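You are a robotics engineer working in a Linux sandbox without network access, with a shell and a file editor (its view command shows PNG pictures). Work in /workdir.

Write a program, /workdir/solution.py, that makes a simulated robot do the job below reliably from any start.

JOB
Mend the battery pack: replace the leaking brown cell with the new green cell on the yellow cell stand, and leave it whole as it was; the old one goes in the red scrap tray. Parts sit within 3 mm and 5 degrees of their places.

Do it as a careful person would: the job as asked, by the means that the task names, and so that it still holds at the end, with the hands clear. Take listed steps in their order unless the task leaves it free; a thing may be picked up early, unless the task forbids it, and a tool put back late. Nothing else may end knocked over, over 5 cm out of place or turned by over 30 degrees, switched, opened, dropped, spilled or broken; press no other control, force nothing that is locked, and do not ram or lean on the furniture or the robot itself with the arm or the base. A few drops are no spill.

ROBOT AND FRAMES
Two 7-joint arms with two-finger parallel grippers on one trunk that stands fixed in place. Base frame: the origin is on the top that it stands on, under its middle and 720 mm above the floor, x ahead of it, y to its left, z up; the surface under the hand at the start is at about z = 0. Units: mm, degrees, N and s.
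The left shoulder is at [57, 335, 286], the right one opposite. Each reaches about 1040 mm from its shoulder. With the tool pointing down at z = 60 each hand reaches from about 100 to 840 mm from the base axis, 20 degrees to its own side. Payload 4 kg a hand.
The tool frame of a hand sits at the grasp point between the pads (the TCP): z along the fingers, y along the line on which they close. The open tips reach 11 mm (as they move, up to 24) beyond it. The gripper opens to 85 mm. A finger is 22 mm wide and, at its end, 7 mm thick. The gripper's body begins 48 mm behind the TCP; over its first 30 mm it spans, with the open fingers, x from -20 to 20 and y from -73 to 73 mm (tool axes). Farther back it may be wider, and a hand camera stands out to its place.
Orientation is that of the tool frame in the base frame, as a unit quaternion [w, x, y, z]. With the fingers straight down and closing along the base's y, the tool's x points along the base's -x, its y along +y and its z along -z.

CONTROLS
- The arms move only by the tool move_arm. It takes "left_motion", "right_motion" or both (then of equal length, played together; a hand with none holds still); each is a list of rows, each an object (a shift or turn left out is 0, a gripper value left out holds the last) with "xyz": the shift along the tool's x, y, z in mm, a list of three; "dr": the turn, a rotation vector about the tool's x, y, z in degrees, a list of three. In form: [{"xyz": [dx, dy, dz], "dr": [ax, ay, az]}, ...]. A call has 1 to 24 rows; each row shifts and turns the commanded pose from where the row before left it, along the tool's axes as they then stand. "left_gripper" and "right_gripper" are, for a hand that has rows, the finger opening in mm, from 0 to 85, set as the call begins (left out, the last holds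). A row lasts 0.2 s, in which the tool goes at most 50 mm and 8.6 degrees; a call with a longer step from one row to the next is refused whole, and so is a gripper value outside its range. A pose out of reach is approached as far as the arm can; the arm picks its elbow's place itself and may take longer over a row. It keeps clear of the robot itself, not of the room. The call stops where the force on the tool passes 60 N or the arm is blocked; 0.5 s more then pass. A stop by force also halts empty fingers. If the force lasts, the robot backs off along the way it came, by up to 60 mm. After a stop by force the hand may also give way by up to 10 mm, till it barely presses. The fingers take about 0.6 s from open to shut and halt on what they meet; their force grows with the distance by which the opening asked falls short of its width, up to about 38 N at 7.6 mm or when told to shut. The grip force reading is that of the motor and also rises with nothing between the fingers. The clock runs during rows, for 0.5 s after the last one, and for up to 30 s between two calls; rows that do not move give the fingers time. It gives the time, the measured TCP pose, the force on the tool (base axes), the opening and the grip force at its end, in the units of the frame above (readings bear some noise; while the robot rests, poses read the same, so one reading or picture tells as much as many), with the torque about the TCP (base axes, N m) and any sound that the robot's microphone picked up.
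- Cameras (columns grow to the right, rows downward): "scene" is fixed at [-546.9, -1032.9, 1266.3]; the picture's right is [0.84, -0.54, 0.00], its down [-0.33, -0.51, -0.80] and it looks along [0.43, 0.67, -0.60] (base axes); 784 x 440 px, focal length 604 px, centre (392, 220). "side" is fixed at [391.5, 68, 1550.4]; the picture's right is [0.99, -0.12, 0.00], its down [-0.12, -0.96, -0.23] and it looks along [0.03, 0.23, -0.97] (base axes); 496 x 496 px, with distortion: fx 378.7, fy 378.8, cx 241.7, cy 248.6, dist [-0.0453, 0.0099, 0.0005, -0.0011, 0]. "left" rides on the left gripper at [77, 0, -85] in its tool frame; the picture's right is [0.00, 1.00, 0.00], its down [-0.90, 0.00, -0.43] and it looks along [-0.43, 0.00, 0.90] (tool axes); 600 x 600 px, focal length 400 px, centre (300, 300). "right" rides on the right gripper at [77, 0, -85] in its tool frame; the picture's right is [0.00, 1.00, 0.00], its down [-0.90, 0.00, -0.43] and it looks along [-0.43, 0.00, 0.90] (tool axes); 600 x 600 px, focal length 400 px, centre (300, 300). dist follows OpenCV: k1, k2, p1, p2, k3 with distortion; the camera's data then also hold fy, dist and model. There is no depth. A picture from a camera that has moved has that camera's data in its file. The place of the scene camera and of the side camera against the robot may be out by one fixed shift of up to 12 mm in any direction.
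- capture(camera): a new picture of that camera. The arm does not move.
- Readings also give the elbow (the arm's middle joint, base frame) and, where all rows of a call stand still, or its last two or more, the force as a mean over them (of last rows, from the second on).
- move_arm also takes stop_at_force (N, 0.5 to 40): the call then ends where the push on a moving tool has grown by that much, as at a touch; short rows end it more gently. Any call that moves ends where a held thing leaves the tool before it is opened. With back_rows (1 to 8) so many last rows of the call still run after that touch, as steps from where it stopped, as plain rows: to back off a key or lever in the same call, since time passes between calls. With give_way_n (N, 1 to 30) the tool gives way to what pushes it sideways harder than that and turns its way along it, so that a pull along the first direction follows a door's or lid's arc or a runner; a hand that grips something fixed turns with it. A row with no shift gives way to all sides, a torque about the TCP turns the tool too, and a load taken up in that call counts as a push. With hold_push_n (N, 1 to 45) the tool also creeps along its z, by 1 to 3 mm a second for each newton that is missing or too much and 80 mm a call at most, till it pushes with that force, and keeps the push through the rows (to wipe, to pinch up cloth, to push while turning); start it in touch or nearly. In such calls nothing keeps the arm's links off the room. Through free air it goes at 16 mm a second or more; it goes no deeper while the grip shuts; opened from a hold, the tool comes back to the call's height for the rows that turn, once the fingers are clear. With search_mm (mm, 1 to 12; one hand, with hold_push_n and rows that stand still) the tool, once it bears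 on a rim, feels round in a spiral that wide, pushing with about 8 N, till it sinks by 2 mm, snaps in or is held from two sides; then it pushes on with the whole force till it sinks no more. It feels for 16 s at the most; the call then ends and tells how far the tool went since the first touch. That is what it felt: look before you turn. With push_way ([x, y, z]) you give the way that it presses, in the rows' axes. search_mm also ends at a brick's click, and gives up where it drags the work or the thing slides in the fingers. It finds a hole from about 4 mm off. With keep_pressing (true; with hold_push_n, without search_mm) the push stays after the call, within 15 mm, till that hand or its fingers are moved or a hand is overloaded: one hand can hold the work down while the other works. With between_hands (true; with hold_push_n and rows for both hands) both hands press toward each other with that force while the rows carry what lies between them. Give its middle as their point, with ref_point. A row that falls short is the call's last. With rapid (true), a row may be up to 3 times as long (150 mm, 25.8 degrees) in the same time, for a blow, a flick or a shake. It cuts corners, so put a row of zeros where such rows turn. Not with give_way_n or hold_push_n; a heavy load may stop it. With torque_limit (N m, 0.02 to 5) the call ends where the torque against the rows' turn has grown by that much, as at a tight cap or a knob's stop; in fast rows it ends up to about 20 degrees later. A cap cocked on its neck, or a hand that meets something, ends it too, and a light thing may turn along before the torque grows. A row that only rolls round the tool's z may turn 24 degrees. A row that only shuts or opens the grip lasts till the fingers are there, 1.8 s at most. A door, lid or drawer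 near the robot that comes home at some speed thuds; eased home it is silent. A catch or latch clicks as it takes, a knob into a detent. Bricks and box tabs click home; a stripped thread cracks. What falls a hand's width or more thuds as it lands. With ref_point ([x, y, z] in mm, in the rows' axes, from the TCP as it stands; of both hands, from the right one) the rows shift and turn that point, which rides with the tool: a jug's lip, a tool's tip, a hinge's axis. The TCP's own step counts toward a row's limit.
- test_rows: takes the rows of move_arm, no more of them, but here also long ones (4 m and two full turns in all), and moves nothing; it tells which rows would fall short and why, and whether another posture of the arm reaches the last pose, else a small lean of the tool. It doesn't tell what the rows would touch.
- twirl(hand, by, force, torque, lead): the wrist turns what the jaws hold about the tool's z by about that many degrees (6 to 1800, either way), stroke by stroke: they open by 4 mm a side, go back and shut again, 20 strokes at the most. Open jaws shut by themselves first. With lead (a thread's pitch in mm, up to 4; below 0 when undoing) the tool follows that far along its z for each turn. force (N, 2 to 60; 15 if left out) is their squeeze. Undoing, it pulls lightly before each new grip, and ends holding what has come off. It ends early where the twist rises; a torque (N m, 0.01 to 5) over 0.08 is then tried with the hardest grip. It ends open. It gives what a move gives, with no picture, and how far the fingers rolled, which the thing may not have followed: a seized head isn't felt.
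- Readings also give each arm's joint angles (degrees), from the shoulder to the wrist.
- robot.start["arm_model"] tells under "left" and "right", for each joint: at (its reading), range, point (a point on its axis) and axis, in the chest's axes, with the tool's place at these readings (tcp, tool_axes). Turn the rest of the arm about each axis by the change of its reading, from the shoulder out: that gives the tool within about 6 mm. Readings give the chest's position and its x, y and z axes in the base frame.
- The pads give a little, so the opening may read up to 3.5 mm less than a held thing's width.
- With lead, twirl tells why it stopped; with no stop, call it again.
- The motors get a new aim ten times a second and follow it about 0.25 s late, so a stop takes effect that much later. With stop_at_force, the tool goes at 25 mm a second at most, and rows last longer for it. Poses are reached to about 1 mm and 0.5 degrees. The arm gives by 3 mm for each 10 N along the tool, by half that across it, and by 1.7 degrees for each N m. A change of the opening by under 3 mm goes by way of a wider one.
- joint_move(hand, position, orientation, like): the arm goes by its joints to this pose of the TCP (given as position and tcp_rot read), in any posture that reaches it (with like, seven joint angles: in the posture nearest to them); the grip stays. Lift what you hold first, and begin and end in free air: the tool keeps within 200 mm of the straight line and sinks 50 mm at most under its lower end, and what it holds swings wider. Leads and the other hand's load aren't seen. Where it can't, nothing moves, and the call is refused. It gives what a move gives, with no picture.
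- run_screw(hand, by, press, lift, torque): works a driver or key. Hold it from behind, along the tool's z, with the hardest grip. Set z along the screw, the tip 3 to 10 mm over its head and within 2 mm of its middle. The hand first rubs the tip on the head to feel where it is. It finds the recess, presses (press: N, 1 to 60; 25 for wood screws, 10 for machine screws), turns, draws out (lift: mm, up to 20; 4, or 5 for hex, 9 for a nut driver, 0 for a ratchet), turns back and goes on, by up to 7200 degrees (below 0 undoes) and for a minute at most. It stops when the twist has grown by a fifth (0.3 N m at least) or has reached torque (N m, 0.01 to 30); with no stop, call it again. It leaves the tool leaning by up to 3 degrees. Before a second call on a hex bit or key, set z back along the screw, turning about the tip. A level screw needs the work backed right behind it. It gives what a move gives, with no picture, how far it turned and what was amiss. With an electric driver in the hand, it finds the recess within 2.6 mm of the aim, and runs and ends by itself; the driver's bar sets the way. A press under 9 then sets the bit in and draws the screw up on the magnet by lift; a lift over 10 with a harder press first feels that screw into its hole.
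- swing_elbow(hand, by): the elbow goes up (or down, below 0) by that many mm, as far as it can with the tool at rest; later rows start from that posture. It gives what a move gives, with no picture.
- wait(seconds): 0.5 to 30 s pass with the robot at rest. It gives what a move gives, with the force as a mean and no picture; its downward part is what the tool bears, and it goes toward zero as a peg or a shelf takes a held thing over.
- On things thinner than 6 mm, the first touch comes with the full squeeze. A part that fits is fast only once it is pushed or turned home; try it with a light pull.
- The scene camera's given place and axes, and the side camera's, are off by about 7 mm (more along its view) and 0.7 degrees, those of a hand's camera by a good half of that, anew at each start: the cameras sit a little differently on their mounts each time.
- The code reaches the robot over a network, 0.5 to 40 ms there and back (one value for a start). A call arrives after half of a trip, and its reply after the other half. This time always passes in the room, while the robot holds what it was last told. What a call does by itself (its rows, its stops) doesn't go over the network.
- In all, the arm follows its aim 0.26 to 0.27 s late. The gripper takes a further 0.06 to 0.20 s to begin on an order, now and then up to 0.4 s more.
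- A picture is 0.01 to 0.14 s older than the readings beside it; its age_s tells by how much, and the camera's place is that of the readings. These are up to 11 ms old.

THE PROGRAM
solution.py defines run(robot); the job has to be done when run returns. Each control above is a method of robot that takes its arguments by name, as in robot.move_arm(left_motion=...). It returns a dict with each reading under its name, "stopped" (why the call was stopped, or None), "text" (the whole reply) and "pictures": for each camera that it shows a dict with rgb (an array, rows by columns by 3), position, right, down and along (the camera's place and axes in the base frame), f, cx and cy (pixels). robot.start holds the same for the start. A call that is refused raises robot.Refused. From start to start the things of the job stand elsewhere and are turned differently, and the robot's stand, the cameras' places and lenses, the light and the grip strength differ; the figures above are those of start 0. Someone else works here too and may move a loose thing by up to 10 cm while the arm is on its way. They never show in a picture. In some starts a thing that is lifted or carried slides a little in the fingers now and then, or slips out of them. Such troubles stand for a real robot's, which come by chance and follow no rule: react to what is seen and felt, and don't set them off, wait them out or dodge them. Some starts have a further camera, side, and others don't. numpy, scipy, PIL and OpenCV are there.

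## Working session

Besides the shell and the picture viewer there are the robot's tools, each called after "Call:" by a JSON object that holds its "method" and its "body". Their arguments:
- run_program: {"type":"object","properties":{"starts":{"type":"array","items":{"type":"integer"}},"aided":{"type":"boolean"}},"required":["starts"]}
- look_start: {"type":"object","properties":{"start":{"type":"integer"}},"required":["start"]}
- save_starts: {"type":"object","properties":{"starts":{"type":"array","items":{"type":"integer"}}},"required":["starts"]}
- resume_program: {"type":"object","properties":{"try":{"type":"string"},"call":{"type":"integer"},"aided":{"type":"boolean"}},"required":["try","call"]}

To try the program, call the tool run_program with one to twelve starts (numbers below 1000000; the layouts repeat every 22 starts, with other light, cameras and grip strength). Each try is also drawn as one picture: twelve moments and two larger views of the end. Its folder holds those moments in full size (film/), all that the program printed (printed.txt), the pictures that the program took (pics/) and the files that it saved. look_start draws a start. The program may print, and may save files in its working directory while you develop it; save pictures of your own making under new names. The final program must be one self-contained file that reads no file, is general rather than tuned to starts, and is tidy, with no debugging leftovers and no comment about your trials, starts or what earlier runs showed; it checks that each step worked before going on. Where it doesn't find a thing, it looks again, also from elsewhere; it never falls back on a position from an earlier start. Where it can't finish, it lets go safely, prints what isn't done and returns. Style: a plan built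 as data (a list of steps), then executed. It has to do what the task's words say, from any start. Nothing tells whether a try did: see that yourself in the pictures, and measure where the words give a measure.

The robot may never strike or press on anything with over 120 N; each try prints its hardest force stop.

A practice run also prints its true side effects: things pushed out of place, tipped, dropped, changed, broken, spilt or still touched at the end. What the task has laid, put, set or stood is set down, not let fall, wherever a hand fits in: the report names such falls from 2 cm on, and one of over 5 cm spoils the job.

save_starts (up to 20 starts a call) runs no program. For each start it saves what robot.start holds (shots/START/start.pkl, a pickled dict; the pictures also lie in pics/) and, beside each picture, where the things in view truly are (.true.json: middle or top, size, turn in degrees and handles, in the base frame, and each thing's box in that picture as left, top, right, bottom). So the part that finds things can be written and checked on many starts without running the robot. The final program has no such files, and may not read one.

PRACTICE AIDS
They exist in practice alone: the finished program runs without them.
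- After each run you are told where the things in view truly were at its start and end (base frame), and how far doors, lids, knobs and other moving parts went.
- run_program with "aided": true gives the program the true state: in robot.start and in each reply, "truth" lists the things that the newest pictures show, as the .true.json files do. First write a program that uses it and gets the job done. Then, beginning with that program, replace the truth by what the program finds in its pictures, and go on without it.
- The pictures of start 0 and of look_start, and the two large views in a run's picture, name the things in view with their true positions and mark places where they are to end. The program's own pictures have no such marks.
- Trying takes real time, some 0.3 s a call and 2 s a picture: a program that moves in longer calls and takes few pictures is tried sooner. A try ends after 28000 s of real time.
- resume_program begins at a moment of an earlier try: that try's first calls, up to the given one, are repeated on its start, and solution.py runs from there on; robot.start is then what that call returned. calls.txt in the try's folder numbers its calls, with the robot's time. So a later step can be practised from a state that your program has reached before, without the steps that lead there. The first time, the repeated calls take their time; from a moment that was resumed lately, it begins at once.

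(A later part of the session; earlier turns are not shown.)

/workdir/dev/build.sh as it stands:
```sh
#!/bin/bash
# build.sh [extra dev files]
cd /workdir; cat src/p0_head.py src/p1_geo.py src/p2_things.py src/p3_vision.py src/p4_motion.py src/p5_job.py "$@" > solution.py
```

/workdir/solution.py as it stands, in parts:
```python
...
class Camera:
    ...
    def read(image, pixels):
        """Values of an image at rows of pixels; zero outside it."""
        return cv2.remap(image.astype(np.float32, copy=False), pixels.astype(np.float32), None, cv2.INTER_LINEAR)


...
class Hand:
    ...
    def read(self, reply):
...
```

```bash
cd /workdir && sed -n 401,740p src/p5*
```

```text
            hand.travel(posture)
            self.refind(self.pack if thing.fitted else thing, hand.look())
            pose = self.pose_of(thing)
            if thing.is_cell and not thing.fitted and stands(inv(believed) @ pose):
                pose = pose @ turn(z=-yaw_of(inv(believed) @ pose))
            tool = pose @ inv(believed) @ tool
            if max(apart(hand.pose, above(tool, rise))) < 8:
                hand.line(above(tool, rise))
                hand.grasp(thing, pose, tool, width)
                return rise
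        raise Trouble(f'the {thing.name} does not stay in its place')

    def pick(self, thing, places):
        rise = self.take(thing, places)
        self.set_fitted(thing, False)
        self.right.lift(rise)

    def hand_over(self):
        """The left hand takes the right one's load by its top. The two lean alike, each to its own side."""
        left, right, thing = self.left, self.right, self.right.load
        gap, meetings = opening(thing.width), []
        for tool, cost in takeovers(thing, right.hold, right.width):
            between = frame_at(tool[:3, 3] / 2, (0, 0, 1) - tool[:3, 2], (0, 0, -1) - tool[:3, 2])
            for point, yaw in itertools.product(MEETING_POINTS, (-30, 0, 30)):
                pose = shift(*point) @ turn(z=yaw) @ inv(between)
                meetings.append((pose, [pose @ tool @ shift(z=-HOVER), pose @ tool], cost + 4 * exposure(point)))
        if not meetings:
            raise Trouble(f'the left hand cannot get at the {thing.name}')
        offers, paths, costs = (np.array(column) for column in zip(*meetings))
        offers = np.stack([offers, offers @ shift(z=-HOVER)], 1)
        self.rest(left)
        left.fingers(gap)
        number = right.approach(offers, costs - left.ease(paths, gap), opening(right.width), 'the left hand')
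        path = right.pose @ inv(offers[number, 0]) @ paths[number]
        hold = right.hold
        right.look()
        if thing.offset(hold, right.hold) > 5:
            raise Trouble(f'the {thing.name} has slid in the fingers')
        left.approach(path[None], 0, gap, f'the {thing.name}')
        left.grasp(thing, right.pose @ right.hold, path[1], thing.width)
        right.release()
        right.line(right.aim @ shift(z=-HOVER), 4)

    def put(self, hand, places, container=None):
        """Sets the load down at the best of the places, which may be in a container."""
        thing = hand.load
        goal = places.poses[hand.approach(places.paths(hand.hold), places.costs, opening(hand.width), 'a free place')]
        view = hand.look()
        if container:
            believed = container.pose
            self.refind(container, view)
            if max(apart(believed, container.pose)) > 6:
                raise Trouble(f'the {container.name} has been moved')
            goal = container.pose @ inv(believed) @ goal
        down = goal @ inv(hand.hold)
        hand.line(above(down, HOVER))
        if not hand.feel(above(down, 10), 4) and not hand.feel(above(down, -8), 1.5):
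            raise Trouble(f'the {thing.name} did not touch down')
        if hand.pose[2, 3] > down[2, 3] + 6:
            raise Trouble(f'the {thing.name} touched something too early')
        hand.release()
        thing.pose = goal
        hand.line(above(hand.aim, HOVER))

    def set_down(self, hand):
        """Sets the load down on a free place; the left hand does that if the right one holds it the wrong way up."""
        places = self.free_places(hand.load, hand.pose)
        if hand is self.right and self.prospect(hand.load, hand.hold, hand.width, places) == -np.inf:
            self.hand_over()
            hand = self.left
        with contextlib.suppress(NoWay):
            self.rest(hand.other)
        self.put(hand, places)
        self.rest(self.left)

    def move_to_free_place(self, thing):
        pose = self.pose_of(thing)
        self.pick(thing, self.free_places(thing, pose) if stands(pose) or thing.is_cell else None)
        self.set_down(self.right)

    def set_upright(self, thing):
        for _ in range(4):
            self.inspect(thing.name)
            if stands(self.pose_of(thing)):
                return
            self.move_to_free_place(thing)
        raise Trouble(f'the {thing.name} does not stand')

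    def on_pack(self, thing):
        points = place(inv(self.pack.pose) @ self.pose_of(thing), thing.points(10))
        return (np.abs(points[:, :2]) < (75, 35)).all(1).any()

    def in_tray(self, cell):
        middle = place(inv(self.things['tray'].pose) @ cell.pose, [(0, 0, CELL_LENGTH / 2)])[0]
        return abs(middle[0]) < 50 and abs(middle[1]) < 35

    def plan_opening(self):
        """Which hand pulls the cover and which holds the nose down, each with its pose and posture."""
        cover = self.things['cover']
        ways = grasps(cover, self.pose_of(cover))
        pulls, pull_costs = np.array([grasp.tools[0] for grasp in ways]), np.array([grasp.cost for grasp in ways])
        presses, press_costs = nose_presses(self.pack)
        rise, gap = OVER_PACK - cover.seat[2, 3], opening(cover.width)
        lifted = box(self.pose_of(cover), (-73, -21, 0), (73, 21, 63 + rise))
        best = (-np.inf, None, None)
        for puller, holder, crossing in ((self.left, self.right, 0), (self.right, self.left, 25)):
            pulling = puller.options(descents(pulls, rise), pull_costs + crossing, gap, alone=True)
            scores, numbers, postures = holder.options(descents(above(presses, 8), 20), press_costs, 0, alone=True)
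            if not len(scores):
                continue
            low = holder.arm.follow(postures, presses[numbers])[0]
            centres, radii = holder.arm.spheres(np.vstack([postures, low]), 0)
            centres = np.hstack(np.split(centres, 2))
            radii = np.tile(radii, 2)
            cover_room = (lifted(centres) - radii).min(1)
            scores = np.where(cover_room > 3, scores + 2 * cover_room.clip(0, 12), -np.inf)
            kept = np.argsort(-scores)[:300]
            for score, number, posture in zip(*pulling):
                if score + scores.max() + 37 <= best[0]:
                    break
                q = puller.arm.follow([posture] * 2, descents(pulls[[number]], rise)[0])[0]
                spheres, sizes = puller.arm.spheres(q, gap)
                solid = balls(spheres.reshape(-1, 3), np.tile(sizes + sizes.clip(0, 50) / 5, 2))
                room = (solid(centres[kept]) - radii).min(1)
                totals = np.where(room > 5, score + scores[kept] + 1.5 * room.clip(0, 25), -np.inf)
                if totals.max() > best[0]:
                    choice = kept[totals.argmax()]
                    best = (totals.max(), (puller, pulls[number], posture),
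                            (holder, presses[numbers[choice]], postures[choice]))
        if best[1] is None:
            raise Trouble('the hands cannot both get at the pack')
        return best[1:]

    def pull_cover(self):
        cover = self.things['cover']
        self.rest(self.left)
        self.refind(self.pack, self.close_up(self.pack))
        (puller, pull, pull_posture), (holder, press, press_posture) = self.plan_opening()
        puller.fingers(opening(cover.width))
        holder.fingers(0)
        postures = {puller: pull_posture, holder: press_posture}
        try:
            for hand in (self.right, self.left):
                hand.travel(postures[hand])
        except NoWay:
            self.rest(self.right)
            for hand in (self.left, self.right):
                hand.travel(postures[hand])
        self.check_pack(puller)
        puller.grasp(cover, self.pose_of(cover), pull, cover.width)
        if not holder.feel(above(press, -8), 2, 5) or holder.pose[2, 3] > press[2, 3] + 5:
            raise Trouble('the holding hand missed the nose')
        holder.rows([{'xyz': [0, 0, 0]}] * 3, hold_push_n=15, push_way=(-holder.pose[2, :3]).tolist(), keep_pressing=True)
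        if puller.feel(above(pull, 12), 1, 30) or puller.weight() > 2.5:
            puller.straight(pull, 1)
            raise Trouble('the cover does not come off')
        self.set_fitted(cover, False)
        puller.lift(OVER_PACK - cover.bottom(puller.aim @ puller.hold))
        holder.back_off(holder.pose[2, 3] + 35)

    def lower_into_seat(self, thing, seat):
        """Feels the load down to this pose; where it catches on a rim, it is tried again a little to the side."""
        hand, lift = self.right, 0

        def height():
            return (hand.pose @ hand.hold - seat)[2, 3]

        for x, y in NUDGES:
            goal = shift(*self.pack.pose[:3, :3] @ (x, y, 0)) @ seat @ inv(hand.hold)
            hand.line(above(goal, height() + lift), 2)
            if not hand.feel(above(goal, -6)):
                break
            if 'snap' in hand.reply['text'] or abs(height()) < 2.5:
                return
            hand.look()
            if abs(height()) < 2.5:
                return
            lift = 4
        raise Trouble(f'the {thing.name} does not find its seat')

    # ---- the steps of the plan

    def get_ready(self):
        for hand in (self.left, self.right):
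            hand.fingers(85)
            hand.line(above(hand.aim, max(0, 380 - hand.aim[2, 3])), 25)

    def set_aside(self, name):
        thing = self.things[name]
        if name == 'cover' and thing.fitted:
            self.pull_cover()
        if self.holder_of(thing):
            self.set_down(self.holder_of(thing))
        elif self.on_pack(thing):
            self.move_to_free_place(thing)

    def scrap_old_cell(self):
        cell, tray = self.things['old cell'], self.things['tray']
        if not self.right.load and (cell.fitted or not self.in_tray(cell)):
            self.pick(cell, tray_places(tray))
        if self.right.load:
            self.put(self.right, tray_places(tray), tray)
        view = self.close_up(tray)
        self.refind(tray, view)
        if view.share_of('brown', place(tray.pose, lattice((-48, -33, 12), (48, 33, 12), 2))) < 0.03:
            cell.pose = None
            raise Trouble('the old cell is not in the tray')

    def fit_in(self, name):
        thing, pack, hand = self.things[name], self.pack, self.right
        holder, gap = self.holder_of(thing), opening(thing.width)

        def best_side():
            return hand.best(seat_places(pack, thing).paths(hand.hold), 0, gap)[1]

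        if holder and (holder is not hand or best_side() is None or not stands(hand.pose @ hand.hold)):
            self.set_down(holder)
        if not hand.load and not thing.fitted:
            self.set_upright(thing)
        if thing.fitted:
            return
        if not hand.load:
            self.pick(thing, seat_places(pack, thing))
        side = best_side()
        if side is None:
            raise Trouble(f'the {name} cannot be brought to its seat')
        hover = seat_places(pack, thing).paths(hand.hold)[side, 0]
        offsets = np.array(list(itertools.product((-30, 0, 30, 60), (-90, -70, -50, 50, 70, 90), (10, 40))))
        poses = np.array([shift(*(turn(z=yaw_of(hover))[:3, :3] @ offset)) @ hover for offset in offsets])
        self.refind(pack, hand.look_at(place(pack.pose, pack.points(15)), poses, norm(offsets, axis=1) / 8))
        places = seat_places(pack, thing)
        hand.approach(places.paths(hand.hold)[[side]], 0, gap, f'the seat of the {name}')
        self.lower_into_seat(thing, places.poses[side])
        hand.release()
        hand.line(above(hand.aim, HOVER))
        view = self.close_up(pack, 210)
        self.sight(thing, view)
        if not thing.fitted:
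            raise Trouble(f'the {name} is not in its seat')

    def secure_cover(self):
        """Presses the cover home; a light pull must then bring the weight of the whole pack."""
        cover, hand = self.things['cover'], self.right
        if not cover.fitted:
            self.fit_in('cover')
        rise = self.take(cover, seat_places(self.pack, cover))
        hand.feel(above(hand.aim, -8), 1, 10)
        pressed = hand.aim
        hand.line(above(pressed, 5), 1)
        weight = hand.weight()
        hand.feel(above(pressed, -2), 1)
        hand.release()
        hand.line(above(pressed, rise))
        if weight < 2:
            raise Trouble('the cover has not caught')

    def withdraw(self):
        self.rest(self.left)
        self.rest(self.right)

    # ---- after trouble

    def recover(self):
        """Frees the hands, and finds what has been lost."""
        for hand in (self.left, self.right):
            hand.shunned += [hand.goal] * (hand.goal is not None)
            if hand.load and hand.load.fitted:
                hand.release()
        for hand in (self.left, self.right, self.left):
            hand.back_off(200)
        if not self.left.load:
            self.rest(self.left)
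        if self.lost():
            self.survey(1)

    def let_go(self):
        """Sets down what is still held, and takes the hands away."""
        for hand in (self.left, self.right):
            if hand.load:
                try:
                    self.put(hand, self.free_places(hand.load, hand.pose))
                except Trouble:
                    hand.straight(above(hand.aim, -hand.aim[2, 3]), 4, stop_at_force=TOUCH)
                    hand.release()
            hand.back_off(200)
        self.withdraw()


PLAN = [
    ('raise the hands', Job.get_ready),
    ('find the things on the bench', Job.survey),
    ('calibrate the hand camera', Job.calibrate),
    ('look at the new cell', Job.inspect, 'new cell'),
    ('take the cover off', Job.set_aside, 'cover'),
    ('take the contact board off', Job.set_aside, 'board'),
    ('find the leaking cell', Job.spot_old_cell),
    ('put the leaking cell in the scrap tray', Job.scrap_old_cell),
    ('fit the new cell', Job.fit_in, 'new cell'),
    ('fit the contact board', Job.fit_in, 'board'),
    ('fit the cover', Job.fit_in, 'cover'),
    ('press the cover home and try it', Job.secure_cover),
    ('take the hands away', Job.withdraw),
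]
TRIES = 6


def attempt(job, title, step, *arguments):
    """Does one step, again and again if need be. Tells whether it worked."""
    job.left.shunned, job.right.shunned = [], []
    for tried in range(TRIES):
        try:
            if tried:
                job.recover()
            step(job, *arguments)
            return True
        except Trouble as trouble:
            print(f'{title}: {trouble}')
    return False


def run(robot):
    job = Job(robot)
    for number, step in enumerate(PLAN):
        if not attempt(job, *step):
            try:
                job.let_go()
            except Trouble as trouble:
                print(f'let go: {trouble}')
            print('Not done: ' + '; '.join(title for title, *_ in PLAN[number:]))
            return
    print('The pack is mended.')
```

```bash
cd /workdir && dev/build.sh dev/dbg.py && python -c "import ast;ast.parse(open('solution.py').read())" && cat dev/sum.py && cat dev/fake.py && cat dev/w.py && cat dev/ed.py
```

```text
import sys,glob,re
for d in sorted(glob.glob(f'/workdir/runs/{sys.argv[1]}_*')):
    L=open(d+'/log.txt').read().split('\n'); out=[]; n=None
    for l in L:
        if l.startswith('== '): step=l
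        if l.startswith('   seat'): n=[]; z=float(l.strip('] ').split()[-1]); out.append(n)
        elif n is not None and 'touch' in l and l.startswith('   t'): n.append(round(float(l.split(']')[0].split()[-1])-z))
        elif l.startswith('== '): n=None
    lows=[' '.join(l.split()[:5]) for l in L if re.search(r' 0\.[0-5]\d n\d',l) or 'NOT SEEN' in l]
    slides=[l.split('held ')[1].split(']')[0] for l in L if 'held' in l and ' d [' in l and max(abs(float(x)) for x in l.split(' d [')[1].split(']')[0].split()[:3])>4]
    print(d.split('/')[-1],out,'| low',lows,'| slid',slides,'|',[l.strip()[:110] for l in L if 'REFUSED' in l or 'left the tool' in l])
import os
os.environ['OMP_NUM_THREADS']='1'; os.environ['OPENBLAS_NUM_THREADS']='1'
import pickle,json,glob,sys,time
exec(''.join(open(f'/workdir/src/{f}').read() for f in sorted(os.listdir('/workdir/src')) if f.endswith('.py')))
np.set_printoptions(precision=0,suppress=True,linewidth=200)
FLIP=int(os.environ.get('FLIP',0))
def layout(i):
    T={}
    for f in glob.glob(f'/workdir/shots/{i}/pics/*.true.json'):
        for t in json.load(open(f))['things']: T[t['name']]=t
    c=lambda n:(T[n].get('centre') or T[n]['top'])[:2]
    P={'pack':flat(*c('pack cover'),T['battery pack case']['yaw']),'tray':flat(*c('red scrap tray'),T['red scrap tray']['yaw'])}
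    P['stand']=flat(*c('yellow cell stand'),T['yellow cell stand']['yaw']) if 'yellow cell stand' in T else flat(180,-125,0)
    P['leaflet']=flat(*c('leaflet'),T['leaflet']['yaw']+90)@shift(x=-95.5)@turn(y=28.8)
    g=T['green cell']; P['new cell']=flat(*c('green cell'),{2:-63,12:162}.get(i,0)+FLIP)@(LYING if g['tilt']>45 else np.eye(4))
    return P
class Fake:
    class Refused(Exception): pass
    def __init__(s,i):
        s.start=pickle.load(open(f'/workdir/shots/{i}/start.pkl','rb')); s.arm={h:Arm(s.start,h) for h in('left','right')}
        s.q={h:np.array(s.start[h+'_joint angles']) for h in s.arm}; s.gap=dict(left=85,right=85); s.t=0; s.calls=0; s.pics=0; s.want=None; s.hops=0; s.top=0; s.job=None
    def pose(s,h): return s.arm[h].forward(s.q[h][None])[0][0]
    def reply(s,stopped=None):
        r=dict(stopped=stopped,text='heard: pop snap',time=s.t); s.calls+=1
        for h in s.arm:
            T=s.pose(h); x,y,z,w=Rotation.from_matrix(T[:3,:3]).as_quat()
            r.update({h+'_position':T[:3,3],h+'_tcp_rot':[w,x,y,z],h+'_joint angles':s.q[h],h+'_finger_gap':s.gap[h],h+'_ft_force':[0,0,0]})
        return r
    def joint_move(s,hand,position,orientation,like):
        if s.job and getattr(s.job,hand).load:
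            H=getattr(s.job,hand); s.top=max(s.top,place(s.arm[hand].forward(np.linspace(s.q[hand],like,8))[0]@H.hold,H.load.points(1e3))[...,2].min(1).max())
        s.t+=.7+np.abs(np.array(like)-s.q[hand]).max()/20; s.q[hand]=np.array(like); s.hops+=1; return s.reply()
    def move_arm(s,**k):
        h='left' if 'left_motion' in k else 'right'; T=s.pose(h)
        if h+'_gripper' in k: s.gap[h]=k[h+'_gripper'] or s.want or 0
        for r in k[h+'_motion']:
            T=T@shift(*r['xyz'])@turn(*r.get('dr',(0,0,0))); s.q[h]=s.arm[h].follow(s.q[h][None],T[None])[0][0]; s.t+=.2
        s.t+=.5
        if s.arm[h].room(s.q[h])<0: print('LIMIT',h,s.q[h])
        return s.reply()
def harness(i,verbose=False,upto=None,change=None):
    R=Fake(i); P=layout(i); log=[]
    if change: change(P)
    job=R.job=Job(R); well=WELLS[int(os.environ.get('WELL',3))]
    class FV(Camera):
        def __init__(s,*a):
            super().__init__(*a); s.calibrated=True
            s.maps={'table':~s.paint([place(p,job.things[n].points(30)) for n,p in P.items()]+[drum(55,0,286,x=60)+(0,y,0) for y in(-330,330)]+[lattice((-200,-900,0),(900,-372,0),50)])}
        def share_of(s,colour,pts):
            if sys._getframe(1).f_code.co_name=='scrap_old_cell': return .1
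            if sys._getframe(1).f_code.co_name=='inspect': n=sys._getframe(1).f_locals['name']; return float(norm(pts.mean(0)-place(P[n],job.things[n].mark).mean(0))<5)
            return float((norm((pts.mean(0)-(P['pack']@well)[:3,3])[:2])<5)==(colour=='brown'))
    def look(s): R.pics+=1; return FV(s.picture,s.pose,s.mount,s.gap)
    Hand.look=look
    Bench.search=lambda s,thing,view,least:Match(P[thing.name].copy(),np.eye(4),1,100)
    globals()['fit']=lambda views,patches,pose,*a,**k:Match(pose,np.eye(4),1,100)
    def feel(s,goal,step=2,force=3.5):
        fn=sys._getframe(1).f_code.co_name
        up=8 if (fn=='put' and step<2) or (fn=='pull_cover' and force==5) or force==10 else 6 if fn=='lower_into_seat' else 0
        s.line(above(goal,up),step); return up>0
    Hand.feel=feel; Hand.weight=lambda s:5*(sys._getframe(1).f_code.co_name=='secure_cover')
    if not hasattr(Hand,'_grasp'): Hand._grasp=Hand.grasp; Hand._release=Hand.release; Job._po=Job.plan_opening
    def lean(T): return round(np.degrees(np.arccos(np.clip(-T[2,2],-1,1))))
    def grasp(s,t,*a):
        R.want=a[-1]; Hand._grasp(s,t,*a); R.want=None; P.pop(t.name,None); log.append(f"{s.side[0]}^{t.name.split()[0]}:{lean(s.pose)}")
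    def release(s):
        t=s.load; Hand._release(s); p=P[t.name]=t.last_pose; log.append(f"v{p[0,3]:.0f},{p[1,3]:.0f}l{lean(s.pose)}t{180-lean(p)}h{R.top:.0f}"); R.top=0
    def po(s):
        a,b=Job._po(s); log.append(f'hold{lean(b[1])}'); return a,b
    Hand.grasp=grasp; Hand.release=release; Job.plan_opening=po
    globals()['print']=lambda *a:log.append('!!'+str(a[0])) if not str(a[0]).startswith(' ') else None
    import builtins; t0=time.time()
    for st in PLAN[:upto]:
        t=time.time(); tt=R.t
        if not attempt(job,*st): log.append('FAILED'); break
        if verbose: builtins.print(f'{st[0]}: cpu {time.time()-t:.1f} sim {R.t-tt:.0f}')
    builtins.print(i,f'cpu{time.time()-t0:.0f} sim{R.t:.0f} c{R.calls} p{R.pics}',' '.join(log),flush=True); return job
if __name__=='__main__':
    for i in sys.argv[1:]: harness(int(i),len(sys.argv)==2)
import os
os.environ['OMP_NUM_THREADS']='1'; os.environ['OPENBLAS_NUM_THREADS']='1'
import pickle,json,glob,sys,time
exec(''.join(open(f'/workdir/src/{f}').read() for f in sorted(os.listdir('/workdir/src')) if f.endswith('.py')))
from PIL import Image
from scipy.optimize import least_squares
np.set_printoptions(precision=1,suppress=True,linewidth=200)
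_v=open('/workdir/dev/v.py').read(); exec(_v[_v.index('def overlay'):]); exec(_v[_v.index('NOM='):_v.index('def load')])
def look(run,n,mount=None):
    d=glob.glob(f'/workdir/runs/{run:03d}_*')[0]; p=pickle.load(open(f'{d}/look_{n:02d}.pkl','rb'))
    v=View(p['picture'],p['tool'],p['mount'] if mount is None else mount,p['gap']); v.d=p; return v
def lk(d,n,mount=None):
    p=pickle.load(open(f'/workdir/runs/{d}/look_{n:02d}.pkl','rb'))
    v=View(p['picture'],p['tool'],p['mount'] if mount is None else mount,p['gap']); v.d=p; return v
class NoRobot:
    def __init__(s,i=0): s.start=pickle.load(open(f'/workdir/shots/{i}/start.pkl','rb'))
def state(v):
    j=Job(NoRobot()); d=v.d
    for k,t in list(j.things.items()):
        if k not in d['poses']: del j.things[k]; continue
        t.fitted=d['fitted'][k]; t.pose=d['poses'][k]; t.last_pose=d['last'][k]
    j.things['old cell'].seat=j.things['new cell'].seat=d['seat']; dress(j.pack,j.things['cover'],j.things['board']); return j
def sub(f,a,b):
    f='/workdir/'+f; s=open(f).read(); assert s.count(a)==1,(f,a,s.count(a)); open(f,'w').write(s.replace(a,b))
def between(f,a,b,new):
    f='/workdir/'+f; s=open(f).read(); assert s.count(a)==1,(f,a,s.count(a)); i=s.index(a); j=s.index(b,i) if b else len(s); open(f,'w').write(s[:i]+new+s[j:])
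P1,P2,P3,P4,P5='src/p1_geo.py','src/p2_things.py','src/p3_vision.py','src/p4_motion.py','src/p5_job.py'
```

Call:
{"method": "run_program", "body": {"starts": [60,61,10,4,12], "aided": true}}

```text
start 60: the program ran to its end; ended at 341 s after 184 calls; force stops 0; side effects: none; picture: runs/030_start60/film.png
truly, at the start (base frame, mm): battery pack case middle [101.0, 159.0, 39.0], turned -175.0 degrees; green cell middle [234.0, 111.0, 33.0], turned -27.0 degrees; pack cover middle [118.0, 160.0, 61.0], turned -175.0 degrees; red scrap tray top [60.0, -170.0, 3.0], turned -90.0 degrees; leaflet middle [402.0, 185.0, 133.0], turned -87.0 degrees; yellow cell stand middle [180.0, -125.0, 10.0], turned -90.0 degrees; soldering station switch middle [764.0, 669.0, 47.0], slid to 0.0 (shut 0.0, open 8.0); soldering station plug middle [774.0, 500.0, 20.0], turned 90.0 degrees; soldering station cord middle [818.0, 515.0, 38.0]; soldering station middle [788.0, 635.0, 12.0], turned 180.0 degrees; soldering heat dial middle [808.0, 667.0, 48.0], turned to 0.0 degrees (shut 0.0, open 120.0)
truly, at the end (base frame, mm): battery pack case middle [100.0, 161.0, 39.0], turned -176.0 degrees; green cell middle [95.0, 160.0, 37.0], turned -35.0 degrees; pack cover middle [117.0, 162.0, 61.0], turned -176.0 degrees; red scrap tray top [60.0, -170.0, 3.0], turned -90.0 degrees; alcohol bottle cap middle [280.0, -660.0, 117.0], turned 90.0 degrees; parts washing cup middle [320.0, -560.0, 25.0], turned 90.0 degrees; cleaning alcohol bottle middle [280.0, -660.0, 58.0], turned 90.0 degrees; dusting brush middle [148.0, -515.0, 4.0], turned 10.0 degrees; blackened fuse middle [150.0, -400.0, 3.0], turned 100.0 degrees
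truly, parts that move: soldering station switch slides from 0 (shut) to 8 (open) mm: 0 at the start, 0 to 0 on the way, 0 at the end; soldering heat dial turns from 0 (shut) to 120 (open) degrees: 0 at the start, 0 to 0 on the way, 0 at the end; spares drawer slides from 0 (shut) to 280 (open) mm: 0 at the start, 0 to 0 on the way, 0 at the end
The pack is mended.

start 61: the program ran to its end; ended at 372 s after 218 calls; force stops 0; side effects: none; picture: runs/030_start61/film.png
truly, at the start (base frame, mm): battery pack case middle [127.0, 157.0, 39.0], turned -109.0 degrees; green cell middle [160.0, 3.0, 33.0], turned -153.0 degrees; pack cover middle [132.0, 174.0, 61.0], turned -109.0 degrees; red scrap tray top [60.0, -170.0, 3.0], turned -90.0 degrees; leaflet middle [351.0, 135.0, 133.0], turned -85.0 degrees; yellow cell stand middle [180.0, -125.0, 10.0], turned -90.0 degrees
truly, at the end (base frame, mm): battery pack case middle [126.0, 157.0, 39.0], turned -109.0 degrees; green cell middle [123.0, 152.0, 37.0], turned -102.0 degrees; pack cover middle [131.0, 174.0, 61.0], turned -109.0 degrees; leaking brown cell middle [55.0, -189.0, 12.0], turned -38.0 degrees; red scrap tray top [60.0, -170.0, 3.0], turned -90.0 degrees; alcohol bottle cap middle [280.0, -660.0, 117.0], turned 90.0 degrees; parts washing cup middle [320.0, -560.0, 25.0], turned 90.0 degrees; cleaning alcohol bottle middle [280.0, -660.0, 58.0], turned 90.0 degrees; dusting brush middle [148.0, -515.0, 4.0], turned 10.0 degrees; blackened fuse middle [150.0, -400.0, 3.0], turned 100.0 degrees
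truly, parts that move: spares drawer slides from 0 (shut) to 280 (open) mm: 0 at the start, 0 to 0 on the way, 0 at the end; tool drawer slides from 0 (shut) to 280 (open) mm: 0 at the start, 0 to 0 on the way, 0 at the end
The pack is mended.

start 10: the program ran to its end; ended at 482 s after 265 calls; force stops 0; side effects: none; picture: runs/030_start10/film.png
truly, at the start (base frame, mm): battery pack case middle [115.0, 178.0, 39.0], turned -128.0 degrees; green cell middle [193.0, 14.0, 33.0], turned 151.0 degrees; pack cover middle [126.0, 192.0, 61.0], turned -128.0 degrees; red scrap tray top [60.0, -170.0, 3.0], turned -90.0 degrees; leaflet middle [359.0, 84.0, 133.0], turned -94.0 degrees; yellow cell stand middle [180.0, -125.0, 10.0], turned -90.0 degrees; soldering station plug middle [774.0, 500.0, 20.0], turned 90.0 degrees; soldering station switch middle [764.0, 669.0, 47.0], slid to 0.0 (shut 0.0, open 8.0); soldering station cord middle [818.0, 515.0, 38.0]; soldering station middle [788.0, 635.0, 12.0], turned 180.0 degrees; soldering heat dial middle [808.0, 667.0, 48.0], turned to 0.0 degrees (shut 0.0, open 120.0); red scrap tray middle [60.0, -170.0, 12.0], turned -90.0 degrees
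truly, at the end (base frame, mm): battery pack case middle [96.0, 158.0, 39.0], turned -129.0 degrees; green cell middle [92.0, 153.0, 37.0], turned -33.0 degrees; pack cover middle [107.0, 171.0, 61.0], turned -129.0 degrees; leaking brown cell middle [52.0, -185.0, 12.0], turned -40.0 degrees; red scrap tray top [60.0, -170.0, 3.0], turned -90.0 degrees; alcohol bottle cap middle [280.0, -660.0, 117.0], turned 90.0 degrees; parts washing cup middle [320.0, -560.0, 25.0], turned 90.0 degrees; cleaning alcohol bottle middle [280.0, -660.0, 58.0], turned 90.0 degrees; dusting brush middle [148.0, -515.0, 4.0], turned 10.0 degrees; blackened fuse middle [150.0, -400.0, 3.0], turned 100.0 degrees
truly, parts that move: soldering station switch slides from 0 (shut) to 8 (open) mm: 0 at the start, 0 to 0 on the way, 0 at the end; soldering heat dial turns from 0 (shut) to 120 (open) degrees: 0 at the start, 0 to 0 on the way, 0 at the end; spares drawer slides from 0 (shut) to 280 (open) mm: 0 at the start, 0 to 0 on the way, 0 at the end; tool drawer slides from 0 (shut) to 280 (open) mm: 0 at the start, 0 to 0 on the way, 0 at the end
take the cover off: the right arm finds no clear way
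fit the new cell: the new cell does not find its seat
The pack is mended.

start 4: the program ran to its end; ended at 530 s after 274 calls; force stops 0; side effects: none; picture: runs/030_start4/film.png
truly, at the start (base frame, mm): battery pack case middle [116.0, 212.0, 39.0], turned -15.0 degrees; green cell middle [124.0, -107.0, 33.0], turned -178.0 degrees; pack cover middle [99.0, 217.0, 61.0], turned -15.0 degrees; red scrap tray top [129.0, 7.0, 3.0], turned 95.0 degrees; leaflet middle [383.0, 181.0, 133.0], turned -84.0 degrees; soldering station switch middle [764.0, 669.0, 47.0], slid to 0.0 (shut 0.0, open 8.0); soldering station plug middle [774.0, 500.0, 20.0], turned 90.0 degrees; soldering station middle [788.0, 635.0, 12.0], turned 180.0 degrees; soldering heat dial middle [808.0, 667.0, 48.0], turned to 0.0 degrees (shut 0.0, open 120.0); soldering station cord middle [818.0, 515.0, 38.0]; red scrap tray middle [129.0, 7.0, 12.0], turned 95.0 degrees; yellow cell stand middle [180.0, -125.0, 10.0], turned -90.0 degrees
truly, at the end (base frame, mm): battery pack case middle [90.0, 219.0, 39.0], turned -17.0 degrees; green cell middle [96.0, 218.0, 37.0], turned 74.0 degrees; pack cover middle [74.0, 224.0, 61.0], turned -17.0 degrees; leaking brown cell middle [120.0, -5.0, 12.0], turned 147.0 degrees; red scrap tray top [128.0, 6.0, 3.0], turned 95.0 degrees; parts washing cup middle [320.0, -560.0, 25.0], turned 90.0 degrees; cleaning alcohol bottle middle [280.0, -660.0, 58.0], turned 90.0 degrees; dusting brush middle [148.0, -515.0, 4.0], turned 10.0 degrees; blackened fuse middle [150.0, -400.0, 3.0], turned 100.0 degrees
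truly, parts that move: soldering station switch slides from 0 (shut) to 8 (open) mm: 0 at the start, 0 to 0 on the way, 0 at the end; soldering heat dial turns from 0 (shut) to 120 (open) degrees: 0 at the start, 0 to 0 on the way, 0 at the end; spares drawer slides from 0 (shut) to 280 (open) mm: 0 at the start, 0 to 0 on the way, 0 at the end; tool drawer slides from 0 (shut) to 280 (open) mm: 0 at the start, 0 to 0 on the way, 0 at the end
fit the new cell: the new cell is not in its seat
fit the new cell: no grasp takes the new cell to its place
fit the new cell: the new cell is not where it was
fit the new cell: the new cell is not where it was
fit the contact board: the pack is not where it was
The pack is mended.

start 12: the program ran to its end; ended at 445 s after 246 calls; force stops 0; side effects: none; picture: runs/030_start12/film.png
truly, at the start (base frame, mm): battery pack case middle [150.0, 110.0, 39.0], turned -73.0 degrees; green cell middle [103.0, -68.0, 9.0], turned -108.0 degrees; pack cover middle [145.0, 127.0, 61.0], turned -73.0 degrees; red scrap tray top [60.0, -170.0, 3.0], turned -90.0 degrees; leaflet middle [326.0, 136.0, 133.0], turned -91.0 degrees; yellow cell stand middle [157.0, -112.0, 10.0], turned -111.0 degrees; soldering station plug middle [774.0, 500.0, 20.0], turned 90.0 degrees; soldering station cord middle [818.0, 516.0, 38.0]; soldering station middle [788.0, 635.0, 12.0], turned -180.0 degrees; soldering heat dial middle [808.0, 667.0, 48.0], turned to 0.0 degrees (shut 0.0, open 120.0); red scrap tray middle [60.0, -170.0, 12.0], turned -90.0 degrees
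truly, at the end (base frame, mm): battery pack case middle [152.0, 112.0, 39.0], turned -73.0 degrees; green cell middle [154.0, 106.0, 37.0], turned -180.0 degrees; pack cover middle [147.0, 128.0, 61.0], turned -73.0 degrees; red scrap tray top [59.0, -171.0, 3.0], turned -90.0 degrees; parts washing cup middle [320.0, -560.0, 25.0], turned 90.0 degrees; cleaning alcohol bottle middle [280.0, -660.0, 58.0], turned 90.0 degrees; dusting brush middle [148.0, -515.0, 4.0], turned 10.0 degrees; blackened fuse middle [150.0, -400.0, 3.0], turned 100.0 degrees
truly, parts that move: soldering heat dial turns from 0 (shut) to 120 (open) degrees: 0 at the start, 0 to 0 on the way, 0 at the end; spares drawer slides from 0 (shut) to 280 (open) mm: 0 at the start, 0 to 0 on the way, 0 at the end; tool drawer slides from 0 (shut) to 280 (open) mm: 0 at the start, 0 to 0 on the way, 0 at the end
The pack is mended.
```

```bash
cd /workdir && python dev/sum.py 030 | cut -c1-700; echo; cat runs/030_start10/log.txt | cut -c1-220
```

```text
030_start10 [[24, 26, 26, 26, 26, 26, 26, 25], [0], [1], [0]] | low ['#26 held new cell 0.50', '#27 held new cell 0.57', '#28 held new cell 0.52', '#29 held new cell 0.50', '#30 held new cell 0.56', '#31 held new cell 0.49', '#32 held new cell 0.52', '#33 held new cell 0.36'] | slid ['new cell 0.57 n79 d [ 12.    0.3 -12.2  -0.2   9.6   0. ', 'new cell 0.52 n74 d [ 3.9  1.  -4.5 -1.2 -0.3  0.2', 'new cell 0.88 n90 d [-19.1  -0.9  13.2   0.7 -12.   -0.1', 'cover 0.72 n394 d [-1.7 -0.1 21.7  0.2 -0.4 -0.1'] | ['REFUSED [ 59.4  14.9  -0.1  96.4   2.9  68.4 -42.2] [ 82.7  37.5   0.   83.5  -0.   59.1 -30.4] [125.6 191.5 1']
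030_start12 [[0], [1], [0]] | low ['#12 held cover 0.58 n277', '#32 held new cell 0.50'] | slid ['new cell 0.92 n90 d [  8.2   0.1  -0.5  -0.1 -11.3   0.1'] | ['REFUSED [-82.1  50.8 -42.  143.6  -0.3  28.  132.7] [-58.9  43.2 -21.  137.7 -23.1  40.9  60. ] [ 225.  -298.6']
030_start4 [[25, 25, 26, 26, 24], [1], [49, 42, 1]] | low ['#25 held new cell 0.43', '#26 held new cell 0.54', '#27 held new cell 0.53', '#28 held new cell 0.56', '#29 held new cell 0.59', '#33 new cell NOT SEEN', '#34 new cell NOT SEEN', '#35 new cell 0.54 n31', '#36 new cell NOT SEEN', '#42 pack NOT SEEN', '#43 pack NOT SEEN'] | slid ['new cell 0.43 n70 d [ 9.4  0.1 -1.   0.  16.2 -0. ', 'new cell 0.54 n90 d [ 7.8 -2.1 -8.7  0.9 -6.1 -0.4', 'new cell 0.59 n114 d [ 6.3  3.1 23.7 -0.4  1.   0.2', 'cover 0.90 n155 d [-6.8 -0.2 10.4  0.2 28.2 -0.5'] | []
030_start60 [[0], [1], [1]] | low ['#1 new cell 0.57 n24', '#33 held cover 0.41 n212', '#34 held cover 0.53 n272'] | slid [] | []
030_start61 [[0], [1], [41, 42, 42, 42, 42, 42, 42, 1]] | low [] | slid [] | []

== raise the hands t0 c0
== find the things on the bench t5 c4
  #1 leaflet 0.96 n238 [364.3  86.5 130.8] err [ 5.3  2.5 -2.2] yaw -3.7/-94.0 tilt 28.8/0
  #1 pack 0.93 n371 [114.3 179.6  39. ] err [-0.7  1.6  0. ] yaw -127.6/-128.0 tilt 0.0/0
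  #1 tray 1.00 n126 [  60.9 -171.6    3. ] err [ 0.9 -1.6 -0. ] yaw 90.1/-90.0 tilt 0.0/None
  #1 stand 1.00 n59 [ 182.  -124.5   10. ] err [ 2.   0.5 -0. ] yaw 0.5/-90.0 tilt 0.0/0
  #1 new cell 0.60 n25 [192.9  15.7  32.5] err [-0.1  1.7 -0.5] yaw 13.6/151.0 tilt 0.0/0
== calibrate the hand camera t12 c9
  #3 pack 0.99 n597 [115.8 179.8  39. ] err [0.8 1.8 0. ] yaw -127.5/-128.0 tilt 0.0/0
  #4 pack 0.94 n655 [115.2 179.9  39. ] err [0.2 1.9 0. ] yaw -127.6/-128.0 tilt 0.0/0
  #5 pack 0.94 n657 [116.8 177.4  39. ] err [ 1.8 -0.6  0. ] yaw -127.6/-128.0 tilt 0.0/0
  #6 pack 0.98 n570 [116.6 176.3  39. ] err [ 1.6 -1.7  0. ] yaw -127.6/-128.0 tilt 0.0/0
  #7 pack 0.93 n659 [115.4 175.7  39. ] err [ 0.4 -2.3  0. ] yaw -127.4/-128.0 tilt 0.0/0
  #7 leaflet 0.70 n174 [365.9  81.8 130.8] err [ 6.9 -2.2 -2.2] yaw -3.9/-94.0 tilt 28.8/0
  #7 tray 1.00 n127 [  60.3 -171.1    3. ] err [ 0.3 -1.1 -0. ] yaw 89.8/-90.0 tilt 0.0/None
  #7 stand 1.00 n59 [ 180.9 -126.5   10. ] err [ 0.9 -1.5 -0. ] yaw 0.3/-90.0 tilt 0.0/0
  #7 new cell 0.60 n25 [193.   12.9  32.5] err [-0.  -1.1 -0.5] yaw 21.7/151.0 tilt 0.0/0
  mount right [-1.63, -0.55, -0.15, -0.1, -0.16, 0.22] [115.  177.7  39. ] err [-0.  -0.3  0. ] yaw -127.8/-128.0 tilt 0.0/0
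== look at the new cell t32 c21
  #8 new cell 0.97 n87 [192.6  13.6  32.5] err [-0.4 -0.4 -0.5] yaw 29.0/151.0 tilt 0.0/0
== take the cover off t36 c23
  #9 pack 0.91 n646 [114.9 177.7  39. ] err [-0.1 -0.3  0. ] yaw -127.7/-128.0 tilt 0.0/0
   REFUSED [ 59.4  14.9  -0.1  96.4   2.9  68.4 -42.2] [ 82.7  37.5   0.   83.5  -0.   59.1 -30.4] [125.6 191.5 149. ] [131.4  40.3   9.5]
take the cover off: the right arm finds no clear way
== take the cover off t100 c48
  #10 pack 0.93 n639 [115.  177.7  39. ] err [ 0.  -0.3  0. ] yaw -127.8/-128.0 tilt 0.0/0
  #11 pack 0.96 n514 [113.2 178.5  39. ] err [-1.8  0.5  0. ] yaw -127.7/-128.0 tilt 0.0/0
   grasp left cover gap 41.7 tcp [134.6 202.4  89.7] lean 24 F[0.2 0.2 0.2]
   t140 c65 right [ 78.2 103.7  42.9] F[ 0.  -0.3  1.2] gap 0.3 touch
   t144 c67 left [135.  203.  102.1] F[ 0.2  0.6 -1. ] gap 41.7  heard: pop
   weight 0.49
  #12 held cover 0.89 n437 d [ 1.   0.4 -0.2  0.1 -0.9  0.2] [127.  192.  123.5] err [-0.   0.   0.5] yaw -127.9/-128.0 tilt 0.8/0
  #13 held cover 0.79 n390 d [-0.1  0.   0.2 -0.1  0.4 -0.1] [ 314.3 -249.6   75.2] err [-0.7  0.4  0.2] yaw 0.0/0.0 tilt 0.4/1
   t182 c85 left [ 301.7 -250.3   59.4] F[-0.5 -0.5  1.3] gap 41.7 touch
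  mount left [1.96, -0.58, -0.46, -0.02, 0.0, 0.03] [115.  177.7  39. ] err [ 0.  -0.3  0. ] yaw -127.8/-128.0 tilt 0.0/0
== take the contact board off t194 c91
  #14 pack 0.92 n472 [115. 178.  39.] err [ 0. -0.  0.] yaw -128.1/-128.0 tilt 0.0/0
   grasp right board gap 15.8 tcp [123.2 188.9  98. ] lean 12 F[ 0.  -0.3  0.2]
  #15 held board 0.99 n167 d [ 1.2 -0.2 -0.6  0.1 -0.5  0.1] [126.5 192.1 122.9] err [0.5 0.1 0.9] yaw -128.1/-128.0 tilt 0.4/0
  #16 held board 0.98 n166 d [-0.  -0.  -0.   0.   0.1 -0.1] [164.7  99.3  52. ] err [-0.3  0.3  1. ] yaw -120.0/-120.0 tilt 0.2/1
   t220 c107 right [163.   95.9  29.2] F[-0.4  0.6  0.4] gap 15.8 touch
== find the leaking cell t223 c109
  #17 pack 0.98 n329 [115.  178.1  39. ] err [0.  0.1 0. ] yaw -128.2/-128.0 tilt 0.0/0
== put the leaking cell in the scrap tray t226 c113
  #18 pack 0.96 n299 [114.5 178.2  39. ] err [-0.5  0.2  0. ] yaw -128.1/-128.0 tilt 0.0/0
   grasp right old cell gap 17.5 tcp [110.7 172.4  67.5] lean 13 F[-0.1  0.1  0.2]
  #19 held old cell 0.61 n53 d [ 0.   0.5  0.2 -0.2  0.2 -0. ] [111.2 173.1 122.8] err [ 0.2  0.1 -0.2] yaw -128.3/-128.0 tilt 0.3/0
  #20 held old cell 0.66 n57 d [-0.   0.   0.  -0.  -0.2 -0. ] [  54.7 -177.1   71.1] err [-0.3 -0.1  0.1] yaw -130.0/-129.0 tilt 62.2/62
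  #20 tray 0.87 n209 [  59.7 -170.3    3. ] err [-0.3 -0.3 -0. ] yaw 90.0/-90.0 tilt 0.0/None
   t254 c129 right [  72.1 -156.4   41.5] F[-0.5  0.6  0.1] gap 17.5 touch
  #21 tray 1.00 n239 [  60.1 -169.8    3. ] err [ 0.1  0.2 -0. ] yaw 90.0/-90.0 tilt 0.0/None
== fit the new cell t262 c133
  #22 new cell 0.94 n85 [192.7  13.6  32.5] err [-0.3 -0.4 -0.5] yaw 29.7/151.0 tilt 0.0/0
  #23 new cell 0.62 n76 [192.8  13.7  32.5] err [-0.2 -0.3 -0.5] yaw 14.2/151.0 tilt 0.0/0
   grasp right new cell gap 17.8 tcp [192.7  14.1  62.9] lean 0 F[ 0.1 -0.2  0.1]
  #24 held new cell 0.67 n69 d [-0.1 -0.2  0.2 -0.1  0.1  0. ] [193.5  14.1  77.2] err [-0.5  0.1  0.2] yaw 129.7/151.0 tilt 0.1/0
  #25 held new cell 0.79 n78 d [ 0.4 -0.  -0.4 -0.  -0.2  0. ] [150.6 143.1 134.7] err [0.6 0.1 0.7] yaw -128.0/-106.0 tilt 0.2/0
  #25 pack 0.82 n293 [114.6 178.5  39. ] err [-0.4  0.5  0. ] yaw -128.2/-128.0 tilt 0.0/0
   seat [110.8 173.6  66.7]
   t292 c150 right [110.8 174.1  90.9] F[ 0.1  0.1 -0.4] gap 17.8 touch
  #26 held new cell 0.50 n54 d [ 1.1 -0.  -1.1  0.1  1.4 -0. ] [112.3 176.2  61.8] err [1.3 1.2 1.8] yaw -128.6/-107.0 tilt 1.7/0
   t295 c153 right [110.1 172.6  92.9] F[ 0.6 -0.1  0.2] gap 17.8 touch
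  #27 held new cell 0.57 n79 d [ 12.    0.3 -12.2  -0.2   9.6   0. ] [122.  187.1  76.3] err [12.  15.1 14.3] yaw -128.2/-106.0 tilt 9.4/2
   t299 c156 right [101.7 161.1  92.6] F[-0.1 -0.3  0.4] gap 17.8 touch
  #28 held new cell 0.52 n74 d [ 3.9  1.  -4.5 -1.2 -0.3  0.2] [115.6 176.1  76.9] err [17.6 19.1 13.9] yaw -128.1/-106.0 tilt 1.0/11
   t302 c159 right [ 97.7 159.9  92.9] F[0.8 0.4 0.4] gap 17.8 touch
  #29 held new cell 0.50 n72 d [ 1.4  0.5 -2.1 -0.9 -0.6  0.2] [113.1 175.9  78.8] err [19.1 19.9 15.8] yaw -128.2/-106.0 tilt 1.2/11
   t305 c162 right [ 96.4 157.9  92.5] F[1.  0.7 0.9] gap 17.8 touch
  #30 held new cell 0.56 n80 d [-1.5 -0.4  2.5 -0.2  1.1  0. ] [110.3 173.   76.7] err [18.3 18.  13.7] yaw -128.6/-106.0 tilt 0.8/11
   t308 c165 right [ 97.1 159.3  92.5] F[ 0.6 -0.8  1.2] gap 17.8 touch
  #31 held new cell 0.49 n69 d [-0.6  0.1  0.5 -0.3 -0.3  0.1] [110.5 173.7  76.1] err [17.5 17.7 13.1] yaw -128.1/-105.0 tilt 0.4/11
   t310 c168 right [ 96.2 158.8  92.4] F[-0.3 -1.2 -0.2] gap 17.8 touch
  #32 held new cell 0.52 n74 d [ 0.  -0.   0.8 -0.2  1.   0. ] [109.6 173.4  75.6] err [17.6 18.4 12.6] yaw -128.1/-105.0 tilt 1.1/11
   t313 c171 right [ 99.2 160.3  91.7] F[ 0.2 -0.4  0.7] gap 17.8 touch
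  #33 held new cell 0.36 n52 d [ 0.  0. -0.  0. -0.  0.] [112.4 174.7  74.5] err [18.4 17.7 12.5] yaw -128.2/-105.0 tilt 0.1/12
fit the new cell: the new cell does not find its seat
== fit the new cell t320 c174
  #34 held new cell 0.88 n90 d [-19.1  -0.9  13.2   0.7 -12.   -0.1] [117.4 -35.9  65.3] err [ 0.4 -0.9  0.3] yaw -149.2/-127.0 tilt 11.9/12
   t331 c180 right [140.  -25.7  63.1] F[-0.9  0.5  0. ] gap 17.8 touch
  #35 new cell 1.00 n91 [139.1 -23.2  32.5] err [ 0.1 -0.2 -0.5] yaw -145.1/-128.0 tilt 0.0/0
  #36 new cell 0.90 n111 [139.2 -23.5  32.5] err [ 0.2 -0.5 -0.5] yaw -139.8/-128.0 tilt 0.0/0
   grasp right new cell gap 18.1 tcp [139.4 -23.7  62.5] lean 0 F[ 0.1 -0.1  0.1]
  #37 held new cell 0.65 n68 d [-0.3 -0.1  0.  -0.2  0.2 -0. ] [138.2 -23.1  77.9] err [ 0.2 -0.1 -0.1] yaw 135.6/-128.0 tilt 0.2/0
  #38 held new cell 0.77 n81 d [ 0.5 -0.  -0.5 -0.  -0.2 -0. ] [150.6 143.3 134.9] err [ 0.6  0.3 -0.1] yaw -128.2/-32.0 tilt 0.1/0
  #38 pack 0.80 n226 [ 97.6 158.1  39. ] err [0.6 0.1 0. ] yaw -129.0/-129.0 tilt 0.0/0
   seat [ 94.4 153.9  66.1]
   t367 c199 right [ 93.8 154.2  66.6] F[-0.6  0.1  0.5] gap 18.1 touch
  #39 new cell 1.00 n29 [ 93.4 153.9  36.6] err [-0.6 -0.1 -0.4] yaw -129.0/-33.0 tilt 0.0/0
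== fit the contact board t372 c203
  #40 board 0.87 n158 [165.4  99.8   7. ] err [ 0.4 -0.2 -0. ] yaw -120.2/-120.0 tilt 0.0/0
  #41 board 0.97 n221 [165.   99.9   7. ] err [ 0.  -0.1 -0. ] yaw -120.0/-120.0 tilt 0.0/0
   grasp right board gap 16.0 tcp [165.  100.2  26.6] lean 0 F[-0.   0.1  0.1]
  #42 held board 0.99 n165 d [ 0.4 -0.2 -0.6  0.1 -0.3 -0.5] [165.3 100.5  52.6] err [0.3 0.5 0.6] yaw -119.5/-120.0 tilt 0.3/0
  #43 held board 0.99 n166 d [ 0.   0.   0.   0.  -0.1 -0. ] [144.3 104.5 109.1] err [0.3 0.5 1.1] yaw -129.1/-129.0 tilt 0.5/0
  #43 pack 0.95 n226 [ 97.6 158.5  39. ] err [0.6 0.5 0. ] yaw -129.1/-129.0 tilt 0.0/0
   seat [108.5 171.9  95. ]
   t397 c218 right [108.5 171.4  96.1] F[ 0.1 -0.9  1.8] gap 16.0 touch
  #44 board 0.92 n187 [108.7 171.9  77.9] err [0.7 0.9 1.9] yaw -128.9/-129.0 tilt 1.1/0
== fit the cover t401 c222
  #45 cover 0.97 n478 [ 316.1 -250.5   31. ] err [ 0.1 -0.5  0. ] yaw 0.1/0.0 tilt 0.0/0
  #46 cover 0.94 n517 [ 316.  -250.4   31. ] err [ 0.  -0.4  0. ] yaw 0.1/0.0 tilt 0.0/0
   grasp right cover gap 42.1 tcp [ 315.4 -248.6   56.5] lean 0 F[-0.  -0.   0.5]
  #47 held cover 0.94 n509 d [-0.1 -1.8 -0.5  0.2  0.  -0.1] [ 317.1 -250.7   76.3] err [0.1 0.3 0.3] yaw 0.2/0.0 tilt 0.3/0
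  #48 held cover 0.72 n394 d [-1.7 -0.1 21.7  0.2 -0.4 -0.1] [179.4 117.  111.3] err [0.4 1.  0.3] yaw -128.9/-129.0 tilt 0.6/1
  #48 pack 0.86 n386 [ 97.1 158.3  39. ] err [0.1 0.3 0. ] yaw -128.9/-129.0 tilt 0.0/0
   seat [107.6 171.  107.7]
   t451 c244 right [107.2 171.2 108.2] F[-0.3  0.3  1.5] gap 42.1 touch heard: snap
  #49 cover 0.93 n504 [106.3 170.1  61.5] err [-0.7 -0.9  0.5] yaw -129.3/-129.0 tilt 0.8/0
== press the cover home and try it t455 c248
  #50 pack 0.97 n735 [ 95.5 156.7  39. ] err [-0.5 -0.3  0. ] yaw -129.1/-129.0 tilt 0.0/0
   grasp right cover gap 42.1 tcp [106.3 169.7  86.4] lean 0 F[-0.2  0.2 -0.1]
   t466 c255 right [106.3 169.7  86.4] F[ 0.7 -0.2  0.7] gap 42.1 touch
   weight 4.13
   t471 c258 right [106.4 170.4  86.2] F[ 0.9 -1.1  0.1] gap 42.1 touch
== take the hands away t474 c260
The pack is mended.
```

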